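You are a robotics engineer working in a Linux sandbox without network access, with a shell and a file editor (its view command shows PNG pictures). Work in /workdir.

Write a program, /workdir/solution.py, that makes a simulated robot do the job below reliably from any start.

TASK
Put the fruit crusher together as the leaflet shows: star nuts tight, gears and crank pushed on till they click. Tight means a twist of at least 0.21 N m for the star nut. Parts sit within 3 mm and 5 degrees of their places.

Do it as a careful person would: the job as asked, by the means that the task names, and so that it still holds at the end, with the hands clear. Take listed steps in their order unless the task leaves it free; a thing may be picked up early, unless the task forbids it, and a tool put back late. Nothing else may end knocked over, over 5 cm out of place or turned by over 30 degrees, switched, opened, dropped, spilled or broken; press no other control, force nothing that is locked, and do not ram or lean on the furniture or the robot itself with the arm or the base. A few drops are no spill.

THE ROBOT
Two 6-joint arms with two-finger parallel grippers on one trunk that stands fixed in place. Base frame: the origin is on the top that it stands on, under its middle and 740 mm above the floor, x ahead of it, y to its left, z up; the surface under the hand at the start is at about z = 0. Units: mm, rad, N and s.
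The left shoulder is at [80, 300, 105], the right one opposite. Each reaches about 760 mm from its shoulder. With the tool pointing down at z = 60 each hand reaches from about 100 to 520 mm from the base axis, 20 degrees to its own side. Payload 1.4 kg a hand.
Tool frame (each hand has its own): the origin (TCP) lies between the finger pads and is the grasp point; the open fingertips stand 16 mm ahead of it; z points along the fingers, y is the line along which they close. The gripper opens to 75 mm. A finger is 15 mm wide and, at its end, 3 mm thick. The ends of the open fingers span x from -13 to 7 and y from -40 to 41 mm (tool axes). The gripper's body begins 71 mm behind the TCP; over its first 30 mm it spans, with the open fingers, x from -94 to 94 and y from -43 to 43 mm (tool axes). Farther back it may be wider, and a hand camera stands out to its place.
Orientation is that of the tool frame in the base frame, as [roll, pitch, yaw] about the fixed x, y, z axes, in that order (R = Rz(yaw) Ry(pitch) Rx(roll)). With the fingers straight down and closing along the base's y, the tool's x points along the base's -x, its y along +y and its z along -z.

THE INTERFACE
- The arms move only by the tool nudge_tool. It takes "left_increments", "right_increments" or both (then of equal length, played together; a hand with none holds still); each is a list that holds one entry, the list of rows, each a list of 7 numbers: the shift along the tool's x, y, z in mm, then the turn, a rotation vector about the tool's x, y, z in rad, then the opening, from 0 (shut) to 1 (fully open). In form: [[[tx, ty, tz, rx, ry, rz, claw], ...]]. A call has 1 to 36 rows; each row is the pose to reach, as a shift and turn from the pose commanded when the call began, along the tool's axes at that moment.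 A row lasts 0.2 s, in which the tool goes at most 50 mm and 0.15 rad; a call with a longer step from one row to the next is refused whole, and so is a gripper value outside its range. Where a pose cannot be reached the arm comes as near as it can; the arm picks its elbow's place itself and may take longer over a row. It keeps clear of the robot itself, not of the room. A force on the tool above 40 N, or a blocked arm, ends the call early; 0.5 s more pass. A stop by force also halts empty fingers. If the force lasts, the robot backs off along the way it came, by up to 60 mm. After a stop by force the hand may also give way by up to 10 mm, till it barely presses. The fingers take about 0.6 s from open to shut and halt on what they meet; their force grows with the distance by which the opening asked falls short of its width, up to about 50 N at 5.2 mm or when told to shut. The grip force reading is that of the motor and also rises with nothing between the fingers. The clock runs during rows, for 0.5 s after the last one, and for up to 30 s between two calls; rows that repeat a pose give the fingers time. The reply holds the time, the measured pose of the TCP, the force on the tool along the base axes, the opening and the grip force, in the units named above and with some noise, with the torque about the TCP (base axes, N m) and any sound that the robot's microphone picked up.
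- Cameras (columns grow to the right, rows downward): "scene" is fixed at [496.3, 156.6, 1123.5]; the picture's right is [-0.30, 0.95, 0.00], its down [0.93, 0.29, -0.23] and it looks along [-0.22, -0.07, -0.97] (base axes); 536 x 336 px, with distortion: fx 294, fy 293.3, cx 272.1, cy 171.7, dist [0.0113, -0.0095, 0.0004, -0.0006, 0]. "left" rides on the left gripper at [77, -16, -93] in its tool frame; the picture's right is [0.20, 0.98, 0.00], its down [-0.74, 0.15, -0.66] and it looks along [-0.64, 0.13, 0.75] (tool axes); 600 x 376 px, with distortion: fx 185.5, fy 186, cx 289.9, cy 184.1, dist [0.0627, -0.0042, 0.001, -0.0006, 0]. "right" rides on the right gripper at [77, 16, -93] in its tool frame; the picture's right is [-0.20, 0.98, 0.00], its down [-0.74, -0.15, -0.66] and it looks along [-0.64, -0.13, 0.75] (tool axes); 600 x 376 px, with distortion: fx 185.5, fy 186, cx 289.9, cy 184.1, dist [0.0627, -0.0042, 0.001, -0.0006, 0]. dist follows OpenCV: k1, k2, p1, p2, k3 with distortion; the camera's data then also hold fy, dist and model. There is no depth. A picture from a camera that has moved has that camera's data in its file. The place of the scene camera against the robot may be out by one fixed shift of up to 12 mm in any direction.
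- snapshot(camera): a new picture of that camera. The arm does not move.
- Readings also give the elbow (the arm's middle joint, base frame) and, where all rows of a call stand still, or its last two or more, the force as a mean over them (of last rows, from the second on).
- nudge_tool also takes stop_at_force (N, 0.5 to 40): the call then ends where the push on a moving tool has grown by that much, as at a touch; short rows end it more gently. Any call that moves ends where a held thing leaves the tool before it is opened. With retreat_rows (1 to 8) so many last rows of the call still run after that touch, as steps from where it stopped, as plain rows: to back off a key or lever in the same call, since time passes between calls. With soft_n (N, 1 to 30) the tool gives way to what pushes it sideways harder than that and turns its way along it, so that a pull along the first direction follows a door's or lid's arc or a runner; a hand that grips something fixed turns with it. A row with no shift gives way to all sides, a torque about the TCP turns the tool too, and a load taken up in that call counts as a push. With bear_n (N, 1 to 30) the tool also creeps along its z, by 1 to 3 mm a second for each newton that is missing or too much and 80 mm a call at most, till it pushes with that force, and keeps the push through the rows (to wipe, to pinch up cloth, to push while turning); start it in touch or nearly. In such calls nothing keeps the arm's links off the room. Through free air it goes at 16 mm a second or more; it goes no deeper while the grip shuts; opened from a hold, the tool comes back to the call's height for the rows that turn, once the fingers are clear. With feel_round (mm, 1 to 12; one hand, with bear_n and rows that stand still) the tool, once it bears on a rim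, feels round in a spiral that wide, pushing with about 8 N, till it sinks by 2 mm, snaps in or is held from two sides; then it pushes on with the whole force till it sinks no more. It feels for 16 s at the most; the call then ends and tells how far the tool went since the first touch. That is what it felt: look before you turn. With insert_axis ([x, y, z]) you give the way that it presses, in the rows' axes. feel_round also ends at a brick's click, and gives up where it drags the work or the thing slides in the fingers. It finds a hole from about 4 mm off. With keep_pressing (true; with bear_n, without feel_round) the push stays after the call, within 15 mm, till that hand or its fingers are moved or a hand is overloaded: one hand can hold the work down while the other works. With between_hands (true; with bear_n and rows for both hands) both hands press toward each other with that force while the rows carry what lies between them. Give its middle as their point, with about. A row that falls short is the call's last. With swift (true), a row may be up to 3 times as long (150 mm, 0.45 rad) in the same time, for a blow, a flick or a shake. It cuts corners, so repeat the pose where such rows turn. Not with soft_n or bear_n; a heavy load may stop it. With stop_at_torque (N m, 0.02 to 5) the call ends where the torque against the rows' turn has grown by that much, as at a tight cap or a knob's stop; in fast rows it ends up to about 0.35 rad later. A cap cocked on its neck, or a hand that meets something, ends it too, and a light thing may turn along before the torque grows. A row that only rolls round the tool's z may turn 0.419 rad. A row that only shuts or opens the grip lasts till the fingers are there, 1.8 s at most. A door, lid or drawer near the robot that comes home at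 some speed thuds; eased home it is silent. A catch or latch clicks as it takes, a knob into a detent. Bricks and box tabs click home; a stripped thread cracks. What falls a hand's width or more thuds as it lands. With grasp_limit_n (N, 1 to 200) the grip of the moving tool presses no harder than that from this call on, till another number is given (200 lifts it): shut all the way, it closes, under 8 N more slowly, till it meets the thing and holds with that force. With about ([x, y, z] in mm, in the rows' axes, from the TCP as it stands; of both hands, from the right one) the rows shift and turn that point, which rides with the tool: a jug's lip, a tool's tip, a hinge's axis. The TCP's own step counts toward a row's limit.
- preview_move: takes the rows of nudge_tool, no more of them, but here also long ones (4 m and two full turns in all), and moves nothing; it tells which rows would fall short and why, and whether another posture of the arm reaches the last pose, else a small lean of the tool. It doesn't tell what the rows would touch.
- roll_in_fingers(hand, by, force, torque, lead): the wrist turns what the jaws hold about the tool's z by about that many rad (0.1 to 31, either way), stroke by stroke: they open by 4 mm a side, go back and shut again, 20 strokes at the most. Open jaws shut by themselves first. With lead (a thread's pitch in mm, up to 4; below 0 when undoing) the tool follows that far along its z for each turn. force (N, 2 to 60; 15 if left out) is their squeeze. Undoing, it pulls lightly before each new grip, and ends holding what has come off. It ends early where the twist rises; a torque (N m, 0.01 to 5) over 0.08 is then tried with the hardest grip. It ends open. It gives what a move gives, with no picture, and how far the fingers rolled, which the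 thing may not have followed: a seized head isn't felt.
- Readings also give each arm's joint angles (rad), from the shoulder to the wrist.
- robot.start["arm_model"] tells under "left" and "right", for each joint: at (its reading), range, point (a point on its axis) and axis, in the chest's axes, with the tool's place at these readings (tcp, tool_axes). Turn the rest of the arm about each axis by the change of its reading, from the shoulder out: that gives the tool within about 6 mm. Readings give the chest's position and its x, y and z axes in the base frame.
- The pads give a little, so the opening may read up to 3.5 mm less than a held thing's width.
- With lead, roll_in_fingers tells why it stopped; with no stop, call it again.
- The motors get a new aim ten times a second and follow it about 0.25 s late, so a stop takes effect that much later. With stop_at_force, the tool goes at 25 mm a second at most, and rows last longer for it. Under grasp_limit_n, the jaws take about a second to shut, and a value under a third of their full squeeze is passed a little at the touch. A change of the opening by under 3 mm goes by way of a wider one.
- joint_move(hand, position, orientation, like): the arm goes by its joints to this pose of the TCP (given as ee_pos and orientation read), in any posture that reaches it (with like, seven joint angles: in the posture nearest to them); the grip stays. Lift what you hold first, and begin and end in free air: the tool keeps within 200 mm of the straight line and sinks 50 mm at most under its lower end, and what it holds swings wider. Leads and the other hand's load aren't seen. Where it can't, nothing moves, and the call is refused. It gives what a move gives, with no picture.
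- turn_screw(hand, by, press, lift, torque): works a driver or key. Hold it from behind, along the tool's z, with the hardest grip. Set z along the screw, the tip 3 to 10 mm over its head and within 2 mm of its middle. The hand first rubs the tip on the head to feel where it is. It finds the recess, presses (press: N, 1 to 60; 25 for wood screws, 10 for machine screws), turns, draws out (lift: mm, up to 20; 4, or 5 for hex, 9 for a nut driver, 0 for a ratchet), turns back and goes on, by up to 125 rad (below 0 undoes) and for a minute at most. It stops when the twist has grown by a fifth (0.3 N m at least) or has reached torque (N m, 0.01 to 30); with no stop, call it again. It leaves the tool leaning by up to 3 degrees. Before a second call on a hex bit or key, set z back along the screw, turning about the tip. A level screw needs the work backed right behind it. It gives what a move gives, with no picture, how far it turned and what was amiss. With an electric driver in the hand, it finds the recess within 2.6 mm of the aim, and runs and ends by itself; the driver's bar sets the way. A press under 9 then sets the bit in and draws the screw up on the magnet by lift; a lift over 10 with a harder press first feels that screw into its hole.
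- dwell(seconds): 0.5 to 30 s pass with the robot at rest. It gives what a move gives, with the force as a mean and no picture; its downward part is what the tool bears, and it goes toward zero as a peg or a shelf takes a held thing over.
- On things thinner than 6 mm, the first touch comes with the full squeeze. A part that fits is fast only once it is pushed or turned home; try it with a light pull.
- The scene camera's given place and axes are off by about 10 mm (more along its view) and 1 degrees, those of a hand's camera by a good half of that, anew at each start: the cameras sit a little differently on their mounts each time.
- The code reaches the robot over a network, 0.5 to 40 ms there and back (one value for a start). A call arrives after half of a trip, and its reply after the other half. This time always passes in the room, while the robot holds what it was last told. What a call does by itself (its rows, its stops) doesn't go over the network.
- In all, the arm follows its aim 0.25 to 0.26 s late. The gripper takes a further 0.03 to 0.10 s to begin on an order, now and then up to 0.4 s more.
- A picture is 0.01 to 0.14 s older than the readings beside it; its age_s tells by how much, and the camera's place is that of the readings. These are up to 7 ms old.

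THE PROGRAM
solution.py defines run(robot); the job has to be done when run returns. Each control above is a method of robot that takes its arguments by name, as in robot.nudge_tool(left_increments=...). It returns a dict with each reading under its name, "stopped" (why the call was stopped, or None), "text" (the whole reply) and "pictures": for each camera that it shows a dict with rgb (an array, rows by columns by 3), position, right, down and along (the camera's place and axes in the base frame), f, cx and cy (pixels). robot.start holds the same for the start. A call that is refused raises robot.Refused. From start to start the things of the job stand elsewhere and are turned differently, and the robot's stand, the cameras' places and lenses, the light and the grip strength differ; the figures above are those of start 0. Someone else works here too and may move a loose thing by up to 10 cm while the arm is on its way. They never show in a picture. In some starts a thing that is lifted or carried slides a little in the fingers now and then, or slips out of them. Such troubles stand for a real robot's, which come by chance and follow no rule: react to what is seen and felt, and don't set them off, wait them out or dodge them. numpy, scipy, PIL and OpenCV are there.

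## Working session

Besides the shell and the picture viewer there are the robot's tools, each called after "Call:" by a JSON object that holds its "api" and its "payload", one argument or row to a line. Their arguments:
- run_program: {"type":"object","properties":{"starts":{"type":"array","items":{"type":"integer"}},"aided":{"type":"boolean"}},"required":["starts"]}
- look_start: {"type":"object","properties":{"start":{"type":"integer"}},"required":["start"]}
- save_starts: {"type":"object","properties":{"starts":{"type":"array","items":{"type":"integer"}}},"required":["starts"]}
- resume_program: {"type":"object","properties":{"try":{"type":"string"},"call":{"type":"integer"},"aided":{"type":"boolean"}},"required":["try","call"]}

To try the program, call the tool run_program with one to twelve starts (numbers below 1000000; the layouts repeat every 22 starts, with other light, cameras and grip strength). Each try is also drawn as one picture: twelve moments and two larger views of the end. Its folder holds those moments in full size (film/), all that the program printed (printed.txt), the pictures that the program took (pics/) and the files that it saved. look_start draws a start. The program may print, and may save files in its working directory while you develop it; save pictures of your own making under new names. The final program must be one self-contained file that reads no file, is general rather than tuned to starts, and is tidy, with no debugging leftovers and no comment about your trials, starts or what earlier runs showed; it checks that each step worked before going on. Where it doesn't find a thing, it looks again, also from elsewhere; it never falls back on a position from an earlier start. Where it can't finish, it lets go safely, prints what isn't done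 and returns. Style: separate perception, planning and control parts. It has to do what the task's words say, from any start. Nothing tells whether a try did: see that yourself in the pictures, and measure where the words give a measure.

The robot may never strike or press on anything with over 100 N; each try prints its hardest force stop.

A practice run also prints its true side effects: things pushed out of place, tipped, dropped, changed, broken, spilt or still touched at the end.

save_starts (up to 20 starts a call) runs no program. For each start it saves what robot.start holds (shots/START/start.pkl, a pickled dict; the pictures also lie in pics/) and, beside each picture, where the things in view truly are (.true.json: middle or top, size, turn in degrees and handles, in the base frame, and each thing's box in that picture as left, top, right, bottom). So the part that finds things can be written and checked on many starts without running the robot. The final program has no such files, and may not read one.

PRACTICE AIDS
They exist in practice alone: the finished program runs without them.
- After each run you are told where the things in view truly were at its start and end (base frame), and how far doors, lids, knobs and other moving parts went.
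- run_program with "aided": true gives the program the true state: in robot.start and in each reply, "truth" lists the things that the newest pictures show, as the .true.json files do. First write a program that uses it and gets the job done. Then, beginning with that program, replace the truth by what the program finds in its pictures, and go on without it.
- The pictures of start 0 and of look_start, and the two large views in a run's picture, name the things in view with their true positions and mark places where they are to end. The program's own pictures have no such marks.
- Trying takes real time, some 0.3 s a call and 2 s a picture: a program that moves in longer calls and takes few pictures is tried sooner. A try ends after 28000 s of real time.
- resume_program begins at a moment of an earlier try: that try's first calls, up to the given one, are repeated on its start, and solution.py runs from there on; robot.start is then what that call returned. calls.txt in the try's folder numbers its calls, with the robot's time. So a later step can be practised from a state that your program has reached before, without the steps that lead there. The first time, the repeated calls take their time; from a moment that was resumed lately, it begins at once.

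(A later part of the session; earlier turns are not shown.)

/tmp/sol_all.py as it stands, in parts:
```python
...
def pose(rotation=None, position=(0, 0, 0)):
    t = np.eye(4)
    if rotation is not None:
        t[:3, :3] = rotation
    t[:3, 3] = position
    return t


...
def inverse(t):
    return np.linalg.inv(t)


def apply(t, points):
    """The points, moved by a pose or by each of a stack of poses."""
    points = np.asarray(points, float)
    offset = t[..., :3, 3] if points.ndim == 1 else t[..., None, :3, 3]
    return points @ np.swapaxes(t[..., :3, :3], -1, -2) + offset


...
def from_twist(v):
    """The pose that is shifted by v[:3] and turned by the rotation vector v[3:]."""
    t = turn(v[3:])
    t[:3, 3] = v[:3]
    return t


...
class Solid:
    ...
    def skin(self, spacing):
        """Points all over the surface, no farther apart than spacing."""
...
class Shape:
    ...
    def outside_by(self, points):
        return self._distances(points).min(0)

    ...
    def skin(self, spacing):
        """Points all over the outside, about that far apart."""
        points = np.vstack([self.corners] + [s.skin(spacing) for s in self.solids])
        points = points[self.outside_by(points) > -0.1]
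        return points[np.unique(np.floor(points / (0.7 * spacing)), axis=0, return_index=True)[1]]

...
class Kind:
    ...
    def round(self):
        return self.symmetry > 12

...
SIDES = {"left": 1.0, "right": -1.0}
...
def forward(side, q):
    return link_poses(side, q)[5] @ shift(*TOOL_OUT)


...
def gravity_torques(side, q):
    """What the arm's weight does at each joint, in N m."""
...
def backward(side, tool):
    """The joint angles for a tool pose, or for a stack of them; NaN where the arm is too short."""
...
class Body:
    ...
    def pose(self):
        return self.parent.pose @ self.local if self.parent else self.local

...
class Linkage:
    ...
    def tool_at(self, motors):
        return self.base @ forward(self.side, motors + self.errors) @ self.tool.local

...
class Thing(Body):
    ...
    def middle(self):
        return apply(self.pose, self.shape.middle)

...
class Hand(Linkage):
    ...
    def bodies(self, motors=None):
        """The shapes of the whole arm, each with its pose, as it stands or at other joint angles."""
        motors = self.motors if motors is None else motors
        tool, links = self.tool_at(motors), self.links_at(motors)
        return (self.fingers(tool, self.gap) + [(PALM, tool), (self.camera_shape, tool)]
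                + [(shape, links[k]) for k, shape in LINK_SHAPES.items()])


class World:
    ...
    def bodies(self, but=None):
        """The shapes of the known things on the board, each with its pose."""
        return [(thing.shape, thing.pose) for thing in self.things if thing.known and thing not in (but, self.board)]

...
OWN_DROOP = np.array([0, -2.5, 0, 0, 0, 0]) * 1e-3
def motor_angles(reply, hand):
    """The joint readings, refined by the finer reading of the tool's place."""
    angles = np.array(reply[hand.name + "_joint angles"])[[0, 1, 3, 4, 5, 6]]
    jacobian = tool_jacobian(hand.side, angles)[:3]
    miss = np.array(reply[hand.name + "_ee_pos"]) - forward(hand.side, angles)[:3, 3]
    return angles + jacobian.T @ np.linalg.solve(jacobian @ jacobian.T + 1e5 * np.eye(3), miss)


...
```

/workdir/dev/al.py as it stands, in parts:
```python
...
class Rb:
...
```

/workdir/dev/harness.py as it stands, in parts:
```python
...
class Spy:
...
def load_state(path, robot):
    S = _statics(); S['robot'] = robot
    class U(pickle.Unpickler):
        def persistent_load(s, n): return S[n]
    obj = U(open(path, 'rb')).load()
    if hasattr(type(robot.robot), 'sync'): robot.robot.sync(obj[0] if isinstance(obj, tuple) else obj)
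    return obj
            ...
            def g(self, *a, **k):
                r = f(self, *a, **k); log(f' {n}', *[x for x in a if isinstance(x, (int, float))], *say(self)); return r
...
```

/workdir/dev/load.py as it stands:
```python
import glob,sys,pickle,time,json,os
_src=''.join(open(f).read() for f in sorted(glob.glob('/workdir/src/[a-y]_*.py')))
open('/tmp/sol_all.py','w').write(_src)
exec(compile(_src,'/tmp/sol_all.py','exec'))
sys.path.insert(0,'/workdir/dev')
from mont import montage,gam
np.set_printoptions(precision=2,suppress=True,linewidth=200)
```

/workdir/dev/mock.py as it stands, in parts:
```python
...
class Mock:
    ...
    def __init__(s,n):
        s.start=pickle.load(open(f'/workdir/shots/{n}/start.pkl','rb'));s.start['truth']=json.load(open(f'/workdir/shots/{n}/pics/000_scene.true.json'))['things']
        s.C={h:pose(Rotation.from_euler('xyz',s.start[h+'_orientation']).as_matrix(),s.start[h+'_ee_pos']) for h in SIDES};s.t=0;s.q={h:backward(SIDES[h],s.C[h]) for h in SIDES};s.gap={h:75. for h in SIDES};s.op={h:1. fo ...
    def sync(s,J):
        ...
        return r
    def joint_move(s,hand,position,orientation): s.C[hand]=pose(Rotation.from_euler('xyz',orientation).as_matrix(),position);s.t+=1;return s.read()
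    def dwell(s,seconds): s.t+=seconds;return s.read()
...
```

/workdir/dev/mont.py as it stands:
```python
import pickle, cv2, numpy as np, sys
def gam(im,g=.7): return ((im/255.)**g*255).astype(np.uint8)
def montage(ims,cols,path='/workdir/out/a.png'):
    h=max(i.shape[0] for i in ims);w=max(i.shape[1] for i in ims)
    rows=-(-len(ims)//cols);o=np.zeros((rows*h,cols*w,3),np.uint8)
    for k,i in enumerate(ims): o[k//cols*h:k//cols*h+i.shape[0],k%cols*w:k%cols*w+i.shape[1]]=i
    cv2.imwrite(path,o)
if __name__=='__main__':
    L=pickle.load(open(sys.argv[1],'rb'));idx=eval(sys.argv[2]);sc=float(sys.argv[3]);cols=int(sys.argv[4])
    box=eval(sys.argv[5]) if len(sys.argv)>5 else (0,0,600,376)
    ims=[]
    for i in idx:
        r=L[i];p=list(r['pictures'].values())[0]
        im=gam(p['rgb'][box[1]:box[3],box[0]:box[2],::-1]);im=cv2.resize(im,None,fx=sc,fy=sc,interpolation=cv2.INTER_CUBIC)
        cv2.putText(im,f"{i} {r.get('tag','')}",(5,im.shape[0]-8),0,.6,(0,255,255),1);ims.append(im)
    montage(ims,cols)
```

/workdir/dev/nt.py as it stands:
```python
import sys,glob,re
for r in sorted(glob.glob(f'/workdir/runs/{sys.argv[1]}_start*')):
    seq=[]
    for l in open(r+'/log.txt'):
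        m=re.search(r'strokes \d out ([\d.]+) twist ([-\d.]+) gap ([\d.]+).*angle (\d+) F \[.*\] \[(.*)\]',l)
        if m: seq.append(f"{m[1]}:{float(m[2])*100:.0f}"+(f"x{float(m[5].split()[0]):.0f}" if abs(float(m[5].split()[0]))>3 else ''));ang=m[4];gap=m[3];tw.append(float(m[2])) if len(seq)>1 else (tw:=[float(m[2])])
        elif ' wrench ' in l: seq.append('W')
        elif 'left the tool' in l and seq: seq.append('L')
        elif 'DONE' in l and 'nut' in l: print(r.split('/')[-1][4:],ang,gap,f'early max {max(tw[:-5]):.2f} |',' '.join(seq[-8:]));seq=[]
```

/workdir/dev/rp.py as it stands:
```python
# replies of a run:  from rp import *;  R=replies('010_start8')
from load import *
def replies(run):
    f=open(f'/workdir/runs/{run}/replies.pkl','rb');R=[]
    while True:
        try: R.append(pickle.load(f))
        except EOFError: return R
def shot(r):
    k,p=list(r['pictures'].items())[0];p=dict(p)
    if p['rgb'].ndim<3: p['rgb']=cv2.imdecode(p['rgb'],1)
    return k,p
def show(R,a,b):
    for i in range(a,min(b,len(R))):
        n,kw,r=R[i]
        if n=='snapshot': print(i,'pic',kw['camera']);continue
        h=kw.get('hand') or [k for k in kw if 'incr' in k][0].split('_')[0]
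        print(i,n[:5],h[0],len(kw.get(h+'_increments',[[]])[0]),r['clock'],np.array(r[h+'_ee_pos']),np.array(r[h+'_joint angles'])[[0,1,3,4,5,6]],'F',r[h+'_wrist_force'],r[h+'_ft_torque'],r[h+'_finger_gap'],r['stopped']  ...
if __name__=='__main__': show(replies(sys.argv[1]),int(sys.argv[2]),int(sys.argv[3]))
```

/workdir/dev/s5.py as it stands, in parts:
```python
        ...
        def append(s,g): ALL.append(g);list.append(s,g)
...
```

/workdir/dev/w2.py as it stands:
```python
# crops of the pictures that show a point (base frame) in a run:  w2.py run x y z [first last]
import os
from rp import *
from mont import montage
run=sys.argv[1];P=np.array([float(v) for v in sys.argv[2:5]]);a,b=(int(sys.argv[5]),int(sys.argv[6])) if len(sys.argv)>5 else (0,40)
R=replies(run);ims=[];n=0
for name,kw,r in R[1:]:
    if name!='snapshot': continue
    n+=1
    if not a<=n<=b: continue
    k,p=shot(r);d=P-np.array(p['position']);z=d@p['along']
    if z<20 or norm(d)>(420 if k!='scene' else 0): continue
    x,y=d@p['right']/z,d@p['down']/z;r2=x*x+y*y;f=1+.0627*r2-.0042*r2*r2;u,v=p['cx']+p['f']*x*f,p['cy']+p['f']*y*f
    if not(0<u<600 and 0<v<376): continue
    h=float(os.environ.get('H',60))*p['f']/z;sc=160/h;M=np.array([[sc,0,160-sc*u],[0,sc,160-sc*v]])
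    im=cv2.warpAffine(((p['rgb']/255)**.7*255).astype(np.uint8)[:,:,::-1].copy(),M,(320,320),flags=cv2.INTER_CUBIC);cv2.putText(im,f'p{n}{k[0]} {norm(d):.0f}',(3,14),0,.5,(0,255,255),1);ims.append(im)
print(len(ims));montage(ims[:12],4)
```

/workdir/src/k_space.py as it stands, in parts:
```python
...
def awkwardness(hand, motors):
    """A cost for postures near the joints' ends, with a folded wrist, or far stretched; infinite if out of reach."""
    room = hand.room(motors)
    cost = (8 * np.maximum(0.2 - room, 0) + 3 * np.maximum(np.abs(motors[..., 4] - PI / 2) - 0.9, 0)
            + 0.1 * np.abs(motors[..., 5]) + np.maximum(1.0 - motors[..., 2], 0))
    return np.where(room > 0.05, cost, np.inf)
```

```bash
cd /workdir/dev; export OMP_NUM_THREADS=1; cat > w3.py <<'E'
# joint aims against readings round a time:  w3.py run t0 t1
from rp import *
np.set_printoptions(precision=3,suppress=True,linewidth=200)
R=replies(sys.argv[1]);a,b=map(float,sys.argv[2:4])
for i,(n,kw,r) in enumerate(R):
    if n in('snapshot','start') or not a<=r['clock']<=b: continue
    h=kw.get('hand') or [k for k in kw if 'incr' in k][0].split('_')[0];rows=kw.get(h+'_increments',[[[0]*7]])[0]
    print(i,h[0],len(rows),r['clock'],np.array(rows[-1][:3]).round(1),r[h+'_ee_pos'],np.array(r[h+'_joint angles'])[[0,1,3,4,5,6]],'F',r[h+'_wrist_force'],r[h+'_finger_gap'],r['stopped'] or '')
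E
python w3.py 022_start0 333 343; python w3.py 022_start13 405 413;  python w3.py 022_start13 420 427; grep -B8 "does not get in line" ../runs/022_start6/log.txt | cut -c1-170; grep -B6 "does not get round" ../runs/022_start13/log.txt | cut -c1-170
```

```text
139 l 21 335.2 [-61.9  31.9 151.9] [430.0, -14.7, 69.1] [0.442 0.927 0.901 1.297 0.979 1.162] F [-7.1, 2.9, -0.8] 33.2 
141 l 4 336.9 [ 3.   0.1 14.3] [424.7, -22.8, 48.9] [0.461 0.923 0.99  1.199 0.979 1.182] F [7.1, -2.0, 0.5] 33.2 
143 l 4 338.4 [ 0.7 -0.1 12.9] [421.1, -30.4, 40.0] [0.478 0.923 1.026 1.15  0.979 1.208] F [5.7, -2.1, 0.9] 33.2 
144 l 2 339.4 [ 0.3 -0.7 -0.7] [421.1, -30.3, 38.3] [0.478 0.922 1.037 1.14  0.979 1.208] F [7.1, -2.5, -0.4] 33.2 
145 l 2 340.3 [ 1.9 -2.1 -3.7] [420.7, -30.0, 40.3] [0.478 0.922 1.03  1.152 0.979 1.208] F [-0.5, 0.4, -2.0] 33.2 
146 l 2 341.3 [-0.8 -3.3 -0.6] [425.0, -32.8, 43.9] [0.48  0.918 1.019 1.138 0.979 1.215] F [7.0, -2.8, -0.9] 33.2 
147 l 2 342.2 [-8.5 13.3 11.2] [420.6, -28.4, 36.9] [0.476 0.92  1.044 1.14  0.981 1.213] F [2.8, -3.1, 1.1] 33.2 
148 l 1 343.0 [ 3.4 -3.  -2.3] [419.9, -28.7, 37.3] [0.476 0.92  1.044 1.141 0.979 1.215] F [-0.8, 0.7, -0.5] 33.2 
187 l 31 405.9 [ 13.5  43.9 133.3] [445.0, 56.5, 73.7] [0.232 0.761 1.3   1.162 0.785 1.506] F [-3.4, -0.4, 0.0] 41.9 
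189 l 4 407.4 [-1.5  2.  24.8] [440.8, 43.3, 55.0] [0.264 0.771 1.361 1.063 0.784 1.56 ] F [-1.6, 0.6, 1.5] 41.9 
191 l 4 408.9 [ 2.3 -0.1 11.2] [441.8, 36.7, 53.2] [0.276 0.77  1.374 1.021 0.775 1.588] F [5.2, 2.7, 4.1] 41.9 
192 l 2 409.8 [-3.8  0.7  4.7] [441.9, 36.2, 53.0] [0.276 0.764 1.386 1.004 0.775 1.593] F [7.7, 1.9, 5.8] 41.9 
193 l 2 410.7 [-3.2  4.4  2.5] [441.7, 36.2, 52.7] [0.278 0.764 1.386 1.005 0.775 1.593] F [5.1, 3.5, 6.4] 41.9 
194 l 2 411.6 [-0.6  0.6  0.2] [441.5, 36.3, 52.7] [0.278 0.764 1.386 1.005 0.775 1.593] F [4.3, 2.7, 6.6] 41.9 
195 l 2 412.6 [-0.6  0.6  0.2] [441.6, 36.0, 52.4] [0.278 0.764 1.386 1.005 0.775 1.593] F [3.6, 3.0, 6.6] 41.9 
198 l 4 420.1 [-2.4  2.  -5.5] [446.8, 58.4, 74.4] [0.225 0.761 1.302 1.161 0.778 1.513] F [1.2, -0.7, -2.3] 41.9 
200 l 4 421.6 [-8.   3.3 36.5] [441.3, 43.2, 56.9] [0.262 0.766 1.363 1.058 0.78  1.557] F [1.8, 1.0, 1.6] 41.9 
202 l 4 423.1 [ 2.   0.4 13.4] [441.3, 36.3, 52.3] [0.278 0.768 1.377 1.019 0.78  1.59 ] F [3.5, 2.2, 3.8] 41.9 
203 l 2 424.0 [-1.5  0.9  4.2] [441.2, 35.9, 52.1] [0.278 0.766 1.382 1.011 0.778 1.592] F [4.3, 1.8, 6.0] 41.9 
204 l 2 424.9 [-1.8 -0.5  1.9] [441.4, 35.8, 51.9] [0.278 0.766 1.382 1.009 0.778 1.592] F [2.9, 3.1, 6.6] 41.9 
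205 l 2 425.8 [-0.4 -0.4  0.4] [441.4, 35.9, 51.8] [0.279 0.766 1.382 1.009 0.778 1.592] F [2.6, 3.4, 7.0] 41.9 
206 l 2 426.8 [ 0.  -0.5 -0. ] [441.4, 35.8, 51.8] [0.279 0.766 1.382 1.009 0.778 1.593] F [-0.7, 3.3, 6.9] 41.9 
 280.3  bring_home [0.8 1.1 0.8] [ 0.2 -0.1  0. ] F [ 0.4  0.2 -1.4] gap 16.5 (array([ 19.,  57., 131.]), 90.0, 1)
 283.1    p33l frame e0.84 t0.81 sh0.42 len1695 d [-0.1  0.4 -0.2] [-0.   0.1 -0.1]  
 283.1    p33l bearing e0.88 t0.75 sh0.53 len200 d [ 0.2 -0.1  0. ] [-0.1 -0.1 -0.3]  
 283.1 DONE 1 bearing [-0.1 -0.2  0.1 -0.1  0.1 -0.3] (array([22., 56., 87.]), 90.0, 0) [([290.0, 110.0], 90.0)]
 283.1 STATE 1 call 144
 283.1 == bearing left lies [ 455.1 -174.1   29.1] grip [ 0.  -0.7 -0.7] [ 0.   3.5 21.4] final [262.  159.9 103.2] [ 0.7 -0.  -0.7] 6.0 cpu82
 300.6    p34l bearing e0.81 t0.80 sh1.00 len457 d [ 0.6  1.2 -1. ] [ 0.2 -0.3  0.3]  
 302.8    settle 5.5 in 2
 302.8 !! SETBACK the left hand does not get in line with the bearing advance:3118 > advance:2942 > take:3114 > take:2481 > reach:2470 Setback the left hand does not get 
 405.9    p54l frame e0.69 t0.84 sh0.24 len1445 d [-0.2  0.4  0.2] [ 0.2  0.2 -0.1]  
 405.9    p54l bearing e0.90 t0.40 sh1.00 len317 d [-0.2 -0.4 -0.1] [ 0.1 -0.1 -0. ]  
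 405.9    settle 1.7 in 0
 407.4    p55l frame e0.76 t0.93 sh0.23 len1483 d [ 1.5 -0.   1.7] [ 0.3  0.4 -0.2]  
 407.4    p55l bearing e0.84 t0.36 sh1.00 len372 d [-0.3 -0.6 -0.5] [-0.1 -0.1 -0.1]  
 412.6    settle 6.3 in 4
 412.6 !! SETBACK the left hand does not get round the bearing advance:3118 > advance:2942 > take:3114 > take:2481 > reach:2475 Setback the left hand does not get round t
--
 420.1    p56l frame e0.72 t0.85 sh0.23 len1423 d [-0.5 -0.1 -0.2] [0.1 0.1 0.1]  
 420.1    p56l bearing e0.86 t0.43 sh1.00 len342 d [-0.3  0.  -0.3] [ 0.  -0.1  0. ]  
 420.1    settle 1.9 in 0
 421.6    p57l frame e0.77 t0.96 sh0.22 len1476 d [1.1 0.2 1.4] [ 0.1  0.3 -0.1]  
 421.6    p57l bearing e0.86 t0.34 sh1.00 len345 d [-0.2 -0.3 -0.4] [-0.1 -0.1  0. ]  
 426.8    settle 5.5 in 4
 426.8 !! SETBACK the left hand does not get round the bearing advance:3118 > advance:2942 > take:3114 > take:2481 > reach:2475 Setback the left hand does not get round t
```

```bash
cd /workdir/dev; export OMP_NUM_THREADS=1 OPENBLAS_NUM_THREADS=1; cat > w4.py <<'E'
# friction lag per joint, from the replies alone
from rp import *
import re
np.set_printoptions(precision=1,suppress=True,linewidth=200)
out={}
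for s in sys.argv[1:]:
    R=replies(f'022_start{s}');aim={};q={};D={h:[] for h in SIDES}
    class H: pass
    def mot(r,h): o=H();o.name=h;o.side=SIDES[h];return motor_angles(r,o)
    for h in SIDES: q[h]=aim[h]=mot(R[0][2],h)
    for n,kw,r in R[1:]:
        if n=='snapshot': continue
        if n=='joint_move':
            h=kw['hand'];aim[h]=backward(SIDES[h],pose(Rotation.from_euler('xyz',kw['orientation']).as_matrix(),kw['position']));q[h]=mot(r,h);continue
        h=[k for k in kw if 'incr' in k][0].split('_')[0];rows=kw[h+'_increments'][0];T=forward(SIDES[h],aim[h])
        a=backward(SIDES[h],T@from_twist(np.array(rows[-1][:6])));m=mot(r,h)
        if r['stopped'] or 'out of reach' in r['text']: aim[h]=m*np.nan if 0 else m;q[h]=m;continue
        if r[h+'_finger_gap']>30 and len(rows)>1 and rows[-1]==rows[-2] and rows[-1][6]*75>r[h+'_finger_gap']-.6:
            d=m-q[h];before=backward(SIDES[h],T@from_twist(np.array(rows[max(len(rows)-4,0)][:6]))) if len(rows)>3 else aim[h]
            ok=(np.abs(d)>.003)&(np.sign(a-before)==np.sign(d))
            D[h].append(np.r_[np.where(ok,(a-m-OWN_DROOP)*np.sign(d)*1e3,np.nan),np.sign(d),len(rows),gravity_torques(SIDES[h],m)])
        aim[h]=a;q[h]=m
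    for h in SIDES:
        A=np.array(D[h]);out[s,h]=A;print(s,h[0],len(A),'med',np.nanmedian(A[:,:6],0),'mad',1.48*np.nanmedian(np.abs(A[:,:6]-np.nanmedian(A[:,:6],0)),0))
A=np.vstack(list(out.values()))
for j in range(6):
    o=[]
    for sg in (1,-1):
        for short in (1,0):
            k=np.isfinite(A[:,j])&(A[:,6+j]==sg)&((A[:,12]==2)==short)&(np.abs(A[:,j])<30);g=np.abs(A[k,13+j]);c=np.polyfit(g,A[k,j],1) if g.std()>.01 else (0,A[k,j].mean())
            o.append(f"{'+-'[sg<0]}{'ls'[short]} n{k.sum()} {np.median(A[k,j]):.1f}±{A[k,j].std():.1f} ({c[1]:.1f}{c[0]:+.1f}g)")
    print(j,' | '.join(o))
E
python w4.py 0 1 5 6 9 11 13 14 18
```

```text
0 l 121 med [ 4.3 14.9  7.5  5.2  5.2  7.6] mad [3.  8.1 8.6 5.1 2.6 4. ]
0 r 23 med [ 5.  12.5  7.3  7.7  6.6  5.1] mad [2.3 1.8 1.4 1.9 2.  3.4]
1 l 74 med [ 5.8 11.4  7.3  8.4  9.3  7.9] mad [3.6 5.9 6.7 5.5 6.  5.1]
1 r 70 med [ 4.6 13.3  8.9  6.3  5.1  6.8] mad [1.8 3.3 7.4 3.7 2.4 3.6]
5 l 81 med [ 4.4 11.1  8.   5.9  6.8  7.1] mad [2.3 4.8 5.7 5.5 2.4 3.2]
5 r 29 med [ 5.1 14.1  5.9  6.4 10.4  5.9] mad [2.3 3.2 4.1 3.5 4.  3.1]
6 l 97 med [ 4.7 12.3 10.3  8.   6.5  6.2] mad [2.6 4.2 6.2 5.  2.6 2.4]
6 r 18 med [ 4.4 14.2  7.7  8.8  7.4  6.7] mad [1.4 3.9 5.3 3.6 2.  2.2]
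9 l 121 med [ 3.7 10.9  7.9  5.8  6.4  5.4] mad [2.5 4.1 8.  5.6 2.3 4.2]
9 r 8 med [ 1.2 11.3  7.   6.   5.7  4. ] mad [0.2 8.3 4.  3.5 1.8 1.1]
11 l 118 med [ 4.8 11.2  7.3  4.5  7.1  7.9] mad [2.2 4.6 4.7 4.6 2.6 3.6]
11 r 25 med [ 5.3 13.3 10.4  6.9  6.4  7.9] mad [1.8 2.1 3.8 2.6 1.8 1.5]
13 l 101 med [ 3.2 11.2  9.1  5.3  6.7  7.7] mad [3.1 4.7 5.1 4.8 2.3 4.3]
13 r 15 med [ 5.3 12.   7.   5.7 10.6  7.4] mad [3.3 4.3 2.1 1.7 2.9 2.5]
14 l 109 med [ 5.4 10.   9.5  5.   6.1  4.8] mad [3.5 4.6 4.3 3.5 2.4 3.6]
14 r 25 med [ 3.3 12.3  8.6  9.4  7.9  5.2] mad [2.9 6.  3.9 5.4 3.1 3.3]
18 l 122 med [ 3.9 11.6  8.   5.9  8.   7. ] mad [1.6 6.2 3.6 4.3 3.2 3.4]
18 r 10 med [ 4.3 17.5  5.5  6.5  6.7  7.3] mad [1.2 2.2 5.5 5.2 6.5 2.7]
0 +s n114 4.4±3.5 (4.6+0.0g) | +l n287 4.7±3.0 (4.8+0.0g) | -s n107 3.3±2.8 (3.9+0.0g) | -l n179 4.5±3.0 (4.5+0.0g)
1 +s n136 13.3±5.6 (6.2+1.0g) | +l n367 13.1±5.1 (5.5+1.0g) | -s n94 9.7±4.6 (3.4+0.9g) | -l n107 9.3±5.1 (1.7+1.2g)
2 +s n111 7.4±6.7 (12.6-1.1g) | +l n348 7.2±5.8 (16.0-1.8g) | -s n147 9.2±6.6 (43.9-6.6g) | -l n164 9.7±6.3 (10.5-0.2g)
3 +s n144 5.2±6.8 (5.9-2.7g) | +l n144 6.1±5.5 (5.6+2.9g) | -s n153 5.7±5.4 (5.2+1.1g) | -l n361 6.9±5.7 (5.3+3.2g)
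4 +s n108 6.4±3.5 (5.8+10.4g) | +l n189 6.5±3.4 (5.6+8.6g) | -s n88 6.6±4.5 (5.6+13.6g) | -l n159 7.1±3.2 (6.3+11.5g)
5 +s n125 6.2±3.9 (6.8+0.0g) | +l n279 7.4±3.7 (7.4+0.0g) | -s n117 5.6±4.5 (6.3+0.0g) | -l n169 6.7±4.0 (7.1+0.0g)
```

```bash
cd /workdir/dev; export OMP_NUM_THREADS=1 OPENBLAS_NUM_THREADS=1; cat > w5.py <<'E'
from al import *
rb=Rb();rb.start=None;J=load_state('/workdir/runs/022_start13/state_3.pkl',rb);W=J.world;hand=W.hands[0]
q=np.array([0.278,0.764,1.386,1.005,0.775,1.593]);hand.gap=41.9
T=hand.tool_at(q);print(T.round(2))
for shape,placed in hand.bodies(q):
    P=apply(placed,shape.skin(4))
    for th in W.things:
        if th.known:
            d=th.shape.outside_by(apply(inverse(th.pose),P))
            if d.min()<15: print(shape.middle.round(),th.kind.name,d.min().round(1),'at tool',apply(inverse(T),P[d.argmin()]).round(),'room',P[d.argmin()].round())
E
python w5.py; grep "== bearing" ../runs/022_start13/log.txt | cut -c1-170; python w2.py 022_start13 400 80 100 54 57
```

```text
 181.3 == bearing left lies [433.7 -50.8  28.9] grip [ 0.   0.5 -0.9] [ 0.  -4.3 21. ] final [311.5 168.5 102.3] [ 0.5  0.  -0.9] 6.2 cpu85
 219.1 == bearing left held [434.3 -48.4  55.5] grip [-0.   0.5 -0.8] [ 0.1 -5.5 22.3] final [310.2 168.5 103.6] [ 0.5  0.  -0.8] 5.1 cpu87
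 247.7 == bearing left lies [371.2 -85.   28.9] grip [ 0.   0.5 -0.9] [ 0.  -4.3 21. ] final [267.3 168.4 102.2] [ 0.5  0.  -0.9] 7.0 cpu98
 274.7 == bearing left held [370.6 -84.4  58.1] grip [ 0.   0.5 -0.9] [ 0.1 -4.2 20.8] final [267.4 168.3 102. ] [ 0.5 -0.  -0.9] 4.7 cpu99
 303.8 == bearing right lies [ 328.8 -282.2   28.8] grip [-0.4  0.  -0.9] [-5.7  0.  27.5] rest [402.1 -32.1  39.5] [-0.2  0.3 -0.9] 10.8 cpu109
 332.8 == bearing right held [ 329.8 -282.3   57.9] grip [-0.4  0.  -0.9] [-6.9 -0.1 28.5] rest [401.4 -31.1  40.5] [-0.2  0.3 -0.9] 10.3 cpu111
 346.1 == bearing right lies [406.  -37.4  28.9] grip [ 0.  -0.4 -0.9] [ 0.   6.8 21.7] final [308.8  56.2 103. ] [ 0.4 -0.  -0.9] 5.5 cpu115
 364.1 == bearing right held [409.  -37.   59.6] grip [-0.  -0.4 -0.9] [ 0.   7.6 20.9] final [307.9  56.4 102.2] [ 0.4 -0.  -0.9] 4.7 cpu116
 389.7 == bearing left lies [441.3  39.4  28.9] grip [-0.7  0.  -0.7] [-1.4  0.  37.5] rest [421.9 -36.8  50.8] [-0.3 -0.7 -0.7] 11.2 cpu122
 415.0 == bearing left lies [441.  39.  29.] grip [ 0.7  0.  -0.7] [ 1.4  0.  37.5] rest [421.8 -36.9  50.8] [-0.3 -0.7 -0.7] 11.2 cpu127
 429.3 == bearing left lies [440.9  38.9  29. ] grip [-0.5  0.  -0.9] [-8.4  0.  24.4] rest [444.5 377.2  36.4] [ 0.   0.5 -0.9] 11.6 cpu131
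 441.1 == bearing left held [441.8  37.8  57.1] grip [-0.5  0.  -0.9] [-8.  -0.1 23.4] rest [444.5 376.7  35.4] [ 0.   0.5 -0.9] 10.0 cpu133
 458.5 == bearing left lies [444.3 367.8  29. ] grip [ 0.  -0.3 -1. ] [ 0.   5.8 21.9] final [265.7  56.2 103.2] [ 0.3 -0.  -1. ] 5.0 cpu134
 472.7 == bearing left held [444.3 366.5  56.3] grip [ 0.  -0.3 -1. ] [-0.1  6.5 23. ] final [264.9  56.1 104.2] [ 0.3  0.  -1. ] 4.6 cpu135
4Traceback (most recent call last):
  File "/workdir/dev/w5.py", line 1, in <module>
    from al import *
  File "/workdir/dev/al.py", line 2, in <module>
    from rp import *
  File "/workdir/dev/rp.py", line 2, in <module>
    from load import *
  File "/workdir/dev/load.py", line 4, in <module>
    exec(compile(_src,'/tmp/sol_all.py','exec'))
    ~~~~^^^^^^^^^^^^^^^^^^^^^^^^^^^^^^^^^^^^^^^^
  File "/tmp/sol_all.py", line 12, in <module>
    from scipy.sparse.csgraph import dijkstra
    from ._base import *
    from ._sputils import (asmatrix, check_reshape_kwargs, check_shape,
                           get_sum_dtype, isdense, isscalarlike, _todata,
                           matrix, validateaxis, getdtype, is_pydata_spmatrix)
    from scipy._lib._util import np_long, np_ulong
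    from scipy._lib._array_api import (Array, array_namespace, is_lazy_array,
                                       is_numpy, is_marray, xp_result_device,
                                       xp_size, xp_result_type)
    from scipy._lib.array_api_compat import (
    ...<11 lines>...
    )
    from numpy import *  # noqa: F403  # pyright: ignore[reportWildcardImportFromLibrary]
    ^^^^^^^^^^^^^^^^^^^
  File "<frozen importlib._bootstrap>", line 1418, in _handle_fromlist
  File "<frozen importlib._bootstrap>", line 1420, in _handle_fromlist
    import numpy.f2py as f2py
    from . import diagnose, f2py2e
    from . import (
    ...<8 lines>...
    )
    from .crackfortran import markoutercomma
    from pathlib import Path
    from ._local import *
    import ntpath
  File "<frozen importlib._bootstrap>", line 1360, in _find_and_load
  File "<frozen importlib._bootstrap>", line 1331, in _find_and_load_unlocked
  File "<frozen importlib._bootstrap>", line 935, in _load_unlocked
  File "<frozen importlib._bootstrap>", line 1176, in exec_module
  File "<frozen ntpath>", line 172, in <module>
  File "/workdir/dev/nt.py", line 2, in <module>
    for r in sorted(glob.glob(f'/workdir/runs/{sys.argv[1]}_start*')):
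                                               ~~~~~~~~^^^
IndexError: list index out of range
```

```bash
cd /workdir/dev; export OMP_NUM_THREADS=1 OPENBLAS_NUM_THREADS=1; mv nt.py nuts.py; rm -rf __pycache__/nt.*; python w5.py; H=120 python w2.py 022_start13 400 80 100 54 57
```

```text
[[ -0.2  -1.   -0.2 443.4]
 [ -0.7   0.3  -0.7  40.7]
 [  0.7  -0.   -0.7  56.2]
 [  0.    0.    0.    1. ]]
[-35.  14. -28.] frame 6.6 at tool [  6.  50. -61.] room [405.  91. 103.]
[-35.  14. -28.] bearing 5.5 at tool [ 6. 21. 16.] room [420.  31.  49.]
[-35. -14. -28.] bearing 9.4 at tool [ -4. -21.  16.] room [461.  27.  43.]
[-35. -14. -28.] white gear 11.8 at tool [-50. -27. -32.] room [485.  90.  44.]
[ -44.    0. -118.] frame 11.8 at tool [  6.  46. -71.] room [411.  97. 110.]
4
```

```bash
cd /workdir/dev; export OMP_NUM_THREADS=1; ls ../runs/022_start13/film; ls ../runs/022_start13/pics | sed -n 100,125p | tr '\n' ' '; python - <<'E'
import cv2,numpy as np
a=[cv2.imread(f'/workdir/runs/022_start13/pics/{n}') for n in ('188_left.png','190_left.png','199_left.png','201_left.png')]
cv2.imwrite('/workdir/out/a.png',np.vstack([np.hstack(a[:2]),np.hstack(a[2:])]))
E
```

```text
00_0s.png
01_23s.png
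02_66s.png
03_139s.png
04_211s.png
05_315s.png
06_450s.png
07_567s.png
08_784s.png
09_931s.png
10_1099s.png
11_1235s.png
187_right.png 190_right.json 190_right.png 197_right.json 197_right.png 199_right.json 199_right.png 201_right.json 201_right.png 204_left.json 204_left.png 215_right.json 215_right.png 219_left.json 219_left.png 221_left.json 221_left.png 231_left.json 231_left.png 233_left.json 233_left.png 242_left.json 242_left.png 244_left.json 244_left.png 248_left.json [ WARN:0@0.011] global loadsave.cpp:275 findDecoder imread_('/workdir/runs/022_start13/pics/188_left.png'): can't open/read file: check file path/integrity
[ WARN:0@0.011] global loadsave.cpp:275 findDecoder imread_('/workdir/runs/022_start13/pics/190_left.png'): can't open/read file: check file path/integrity
[ WARN:0@0.011] global loadsave.cpp:275 findDecoder imread_('/workdir/runs/022_start13/pics/199_left.png'): can't open/read file: check file path/integrity
[ WARN:0@0.011] global loadsave.cpp:275 findDecoder imread_('/workdir/runs/022_start13/pics/201_left.png'): can't open/read file: check file path/integrity
Traceback (most recent call last):
  File "<stdin>", line 3, in <module>
cv2.error: OpenCV(4.12.0) :-1: error: (-5:Bad argument) in function 'imwrite'
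> Overload resolution failed:
>  - img data type = object is not supported
>  - Expected Ptr<cv::UMat> for argument 'img'
```

View /workdir/out/a.png

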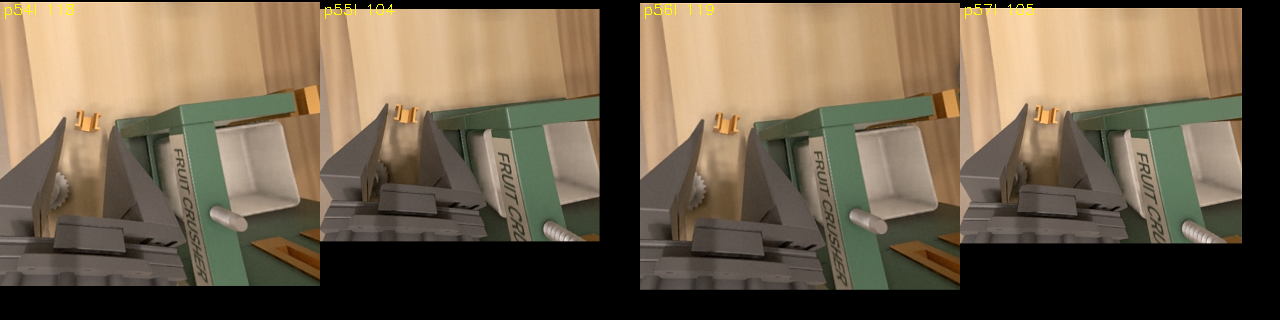

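```bash
cd /workdir/dev; export OMP_NUM_THREADS=1; cat > w6.py <<'E'
from rp import *
R=replies(sys.argv[1]);S=[r[2] for r in R[1:] if r[0]=='snapshot']
a=[((shot(S[int(n)-1])[1]['rgb']/255)**.7*255).astype(np.uint8)[:,:,::-1] for n in sys.argv[2:]];a=[cv2.resize(x,(900,564),interpolation=cv2.INTER_CUBIC) for x in a]
cv2.imwrite('/workdir/out/a.png',np.vstack(a) if len(a)<3 else cv2.resize(np.vstack([np.hstack(a[:2]),np.hstack((a+a)[2:4])]),None,fx=.7,fy=.7,interpolation=cv2.INTER_AREA))
E
python w6.py 022_start13 55
```

```text
(no output)
```

View /workdir/out/a.png

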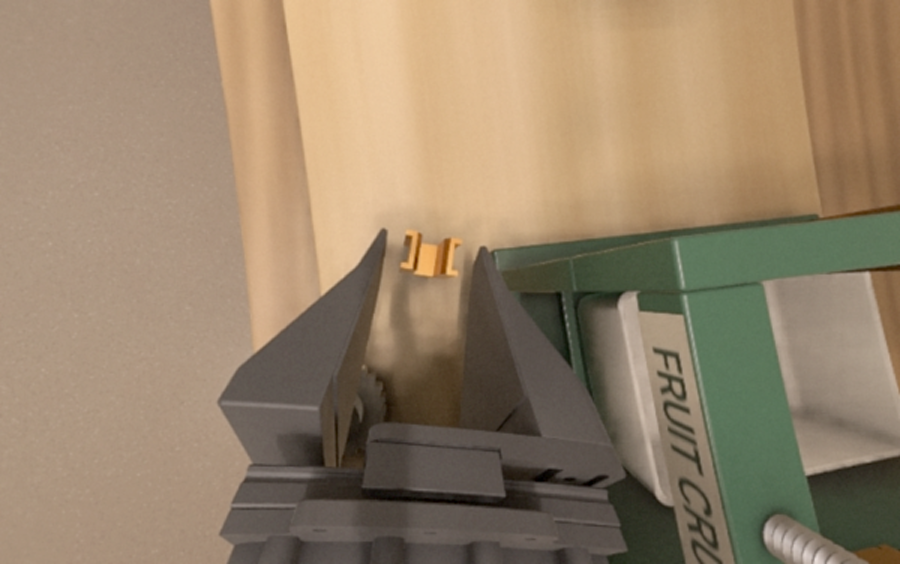

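```bash
cd /workdir; wc -l src/*.py; ls dev | head -100; ls runs | tail -5
```

```text
   154 src/a_geometry.py
   183 src/b_solids.py
   139 src/c_models.py
   231 src/d_kinds.py
    89 src/e_kinematics.py
   170 src/f_belief.py
   119 src/g_world.py
   266 src/h_pictures.py
   122 src/i_eyes.py
   242 src/j_finding.py
   123 src/k_space.py
   356 src/l_plans.py
   157 src/m_arms.py
   164 src/n_handling.py
   279 src/o_mounting.py
    86 src/p_scout.py
    93 src/q_job.py
  2973 total
a1.py
al.py
build.py
c1.py
c2.py
c3.py
cache.py
ck.py
crops.py
e1.py
e2.py
e3.py
e4.py
e5.py
ed.py
ex1.py
ex2.py
ex3.py
ex4.py
f1.py
f2.py
f3.py
f4.py
f5.py
f6.py
f7.py
fr.py
fr2.py
g1.py
g2.py
g3.py
g4.py
g5.py
g6.py
g7.py
h1.py
harness.py
kin.py
leaf.py
lg.sh
load.py
log.txt
mock.py
mock0.py
mont.py
n1.py
nuts.py
old_solids.py
ov.py
p1.py
p2.py
p3.py
p4.py
p5.py
p6.py
par.sh
q1.py
q2.py
q3.py
q4.py
r1.py
replay.py
rp.py
rr.py
s1.py
s2.py
s3.py
s4.py
s5.py
s6.py
s7.py
sheet.py
st.py
survey_lib.py
t1.py
t2.py
t3.py
t4.py
t5.py
t6.py
t7.py
t8.py
tri.py
v.py
vis0.py
w1.py
w2.py
w3.py
w4.py
w5.py
w6.py
worlds.py
x1.py
x2.py
x3.py
x4.py
xfull.py
xmock.py
xsurvey.py
xsweep.py
022_start2
022_start3
022_start5
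022_start6
022_start9
```

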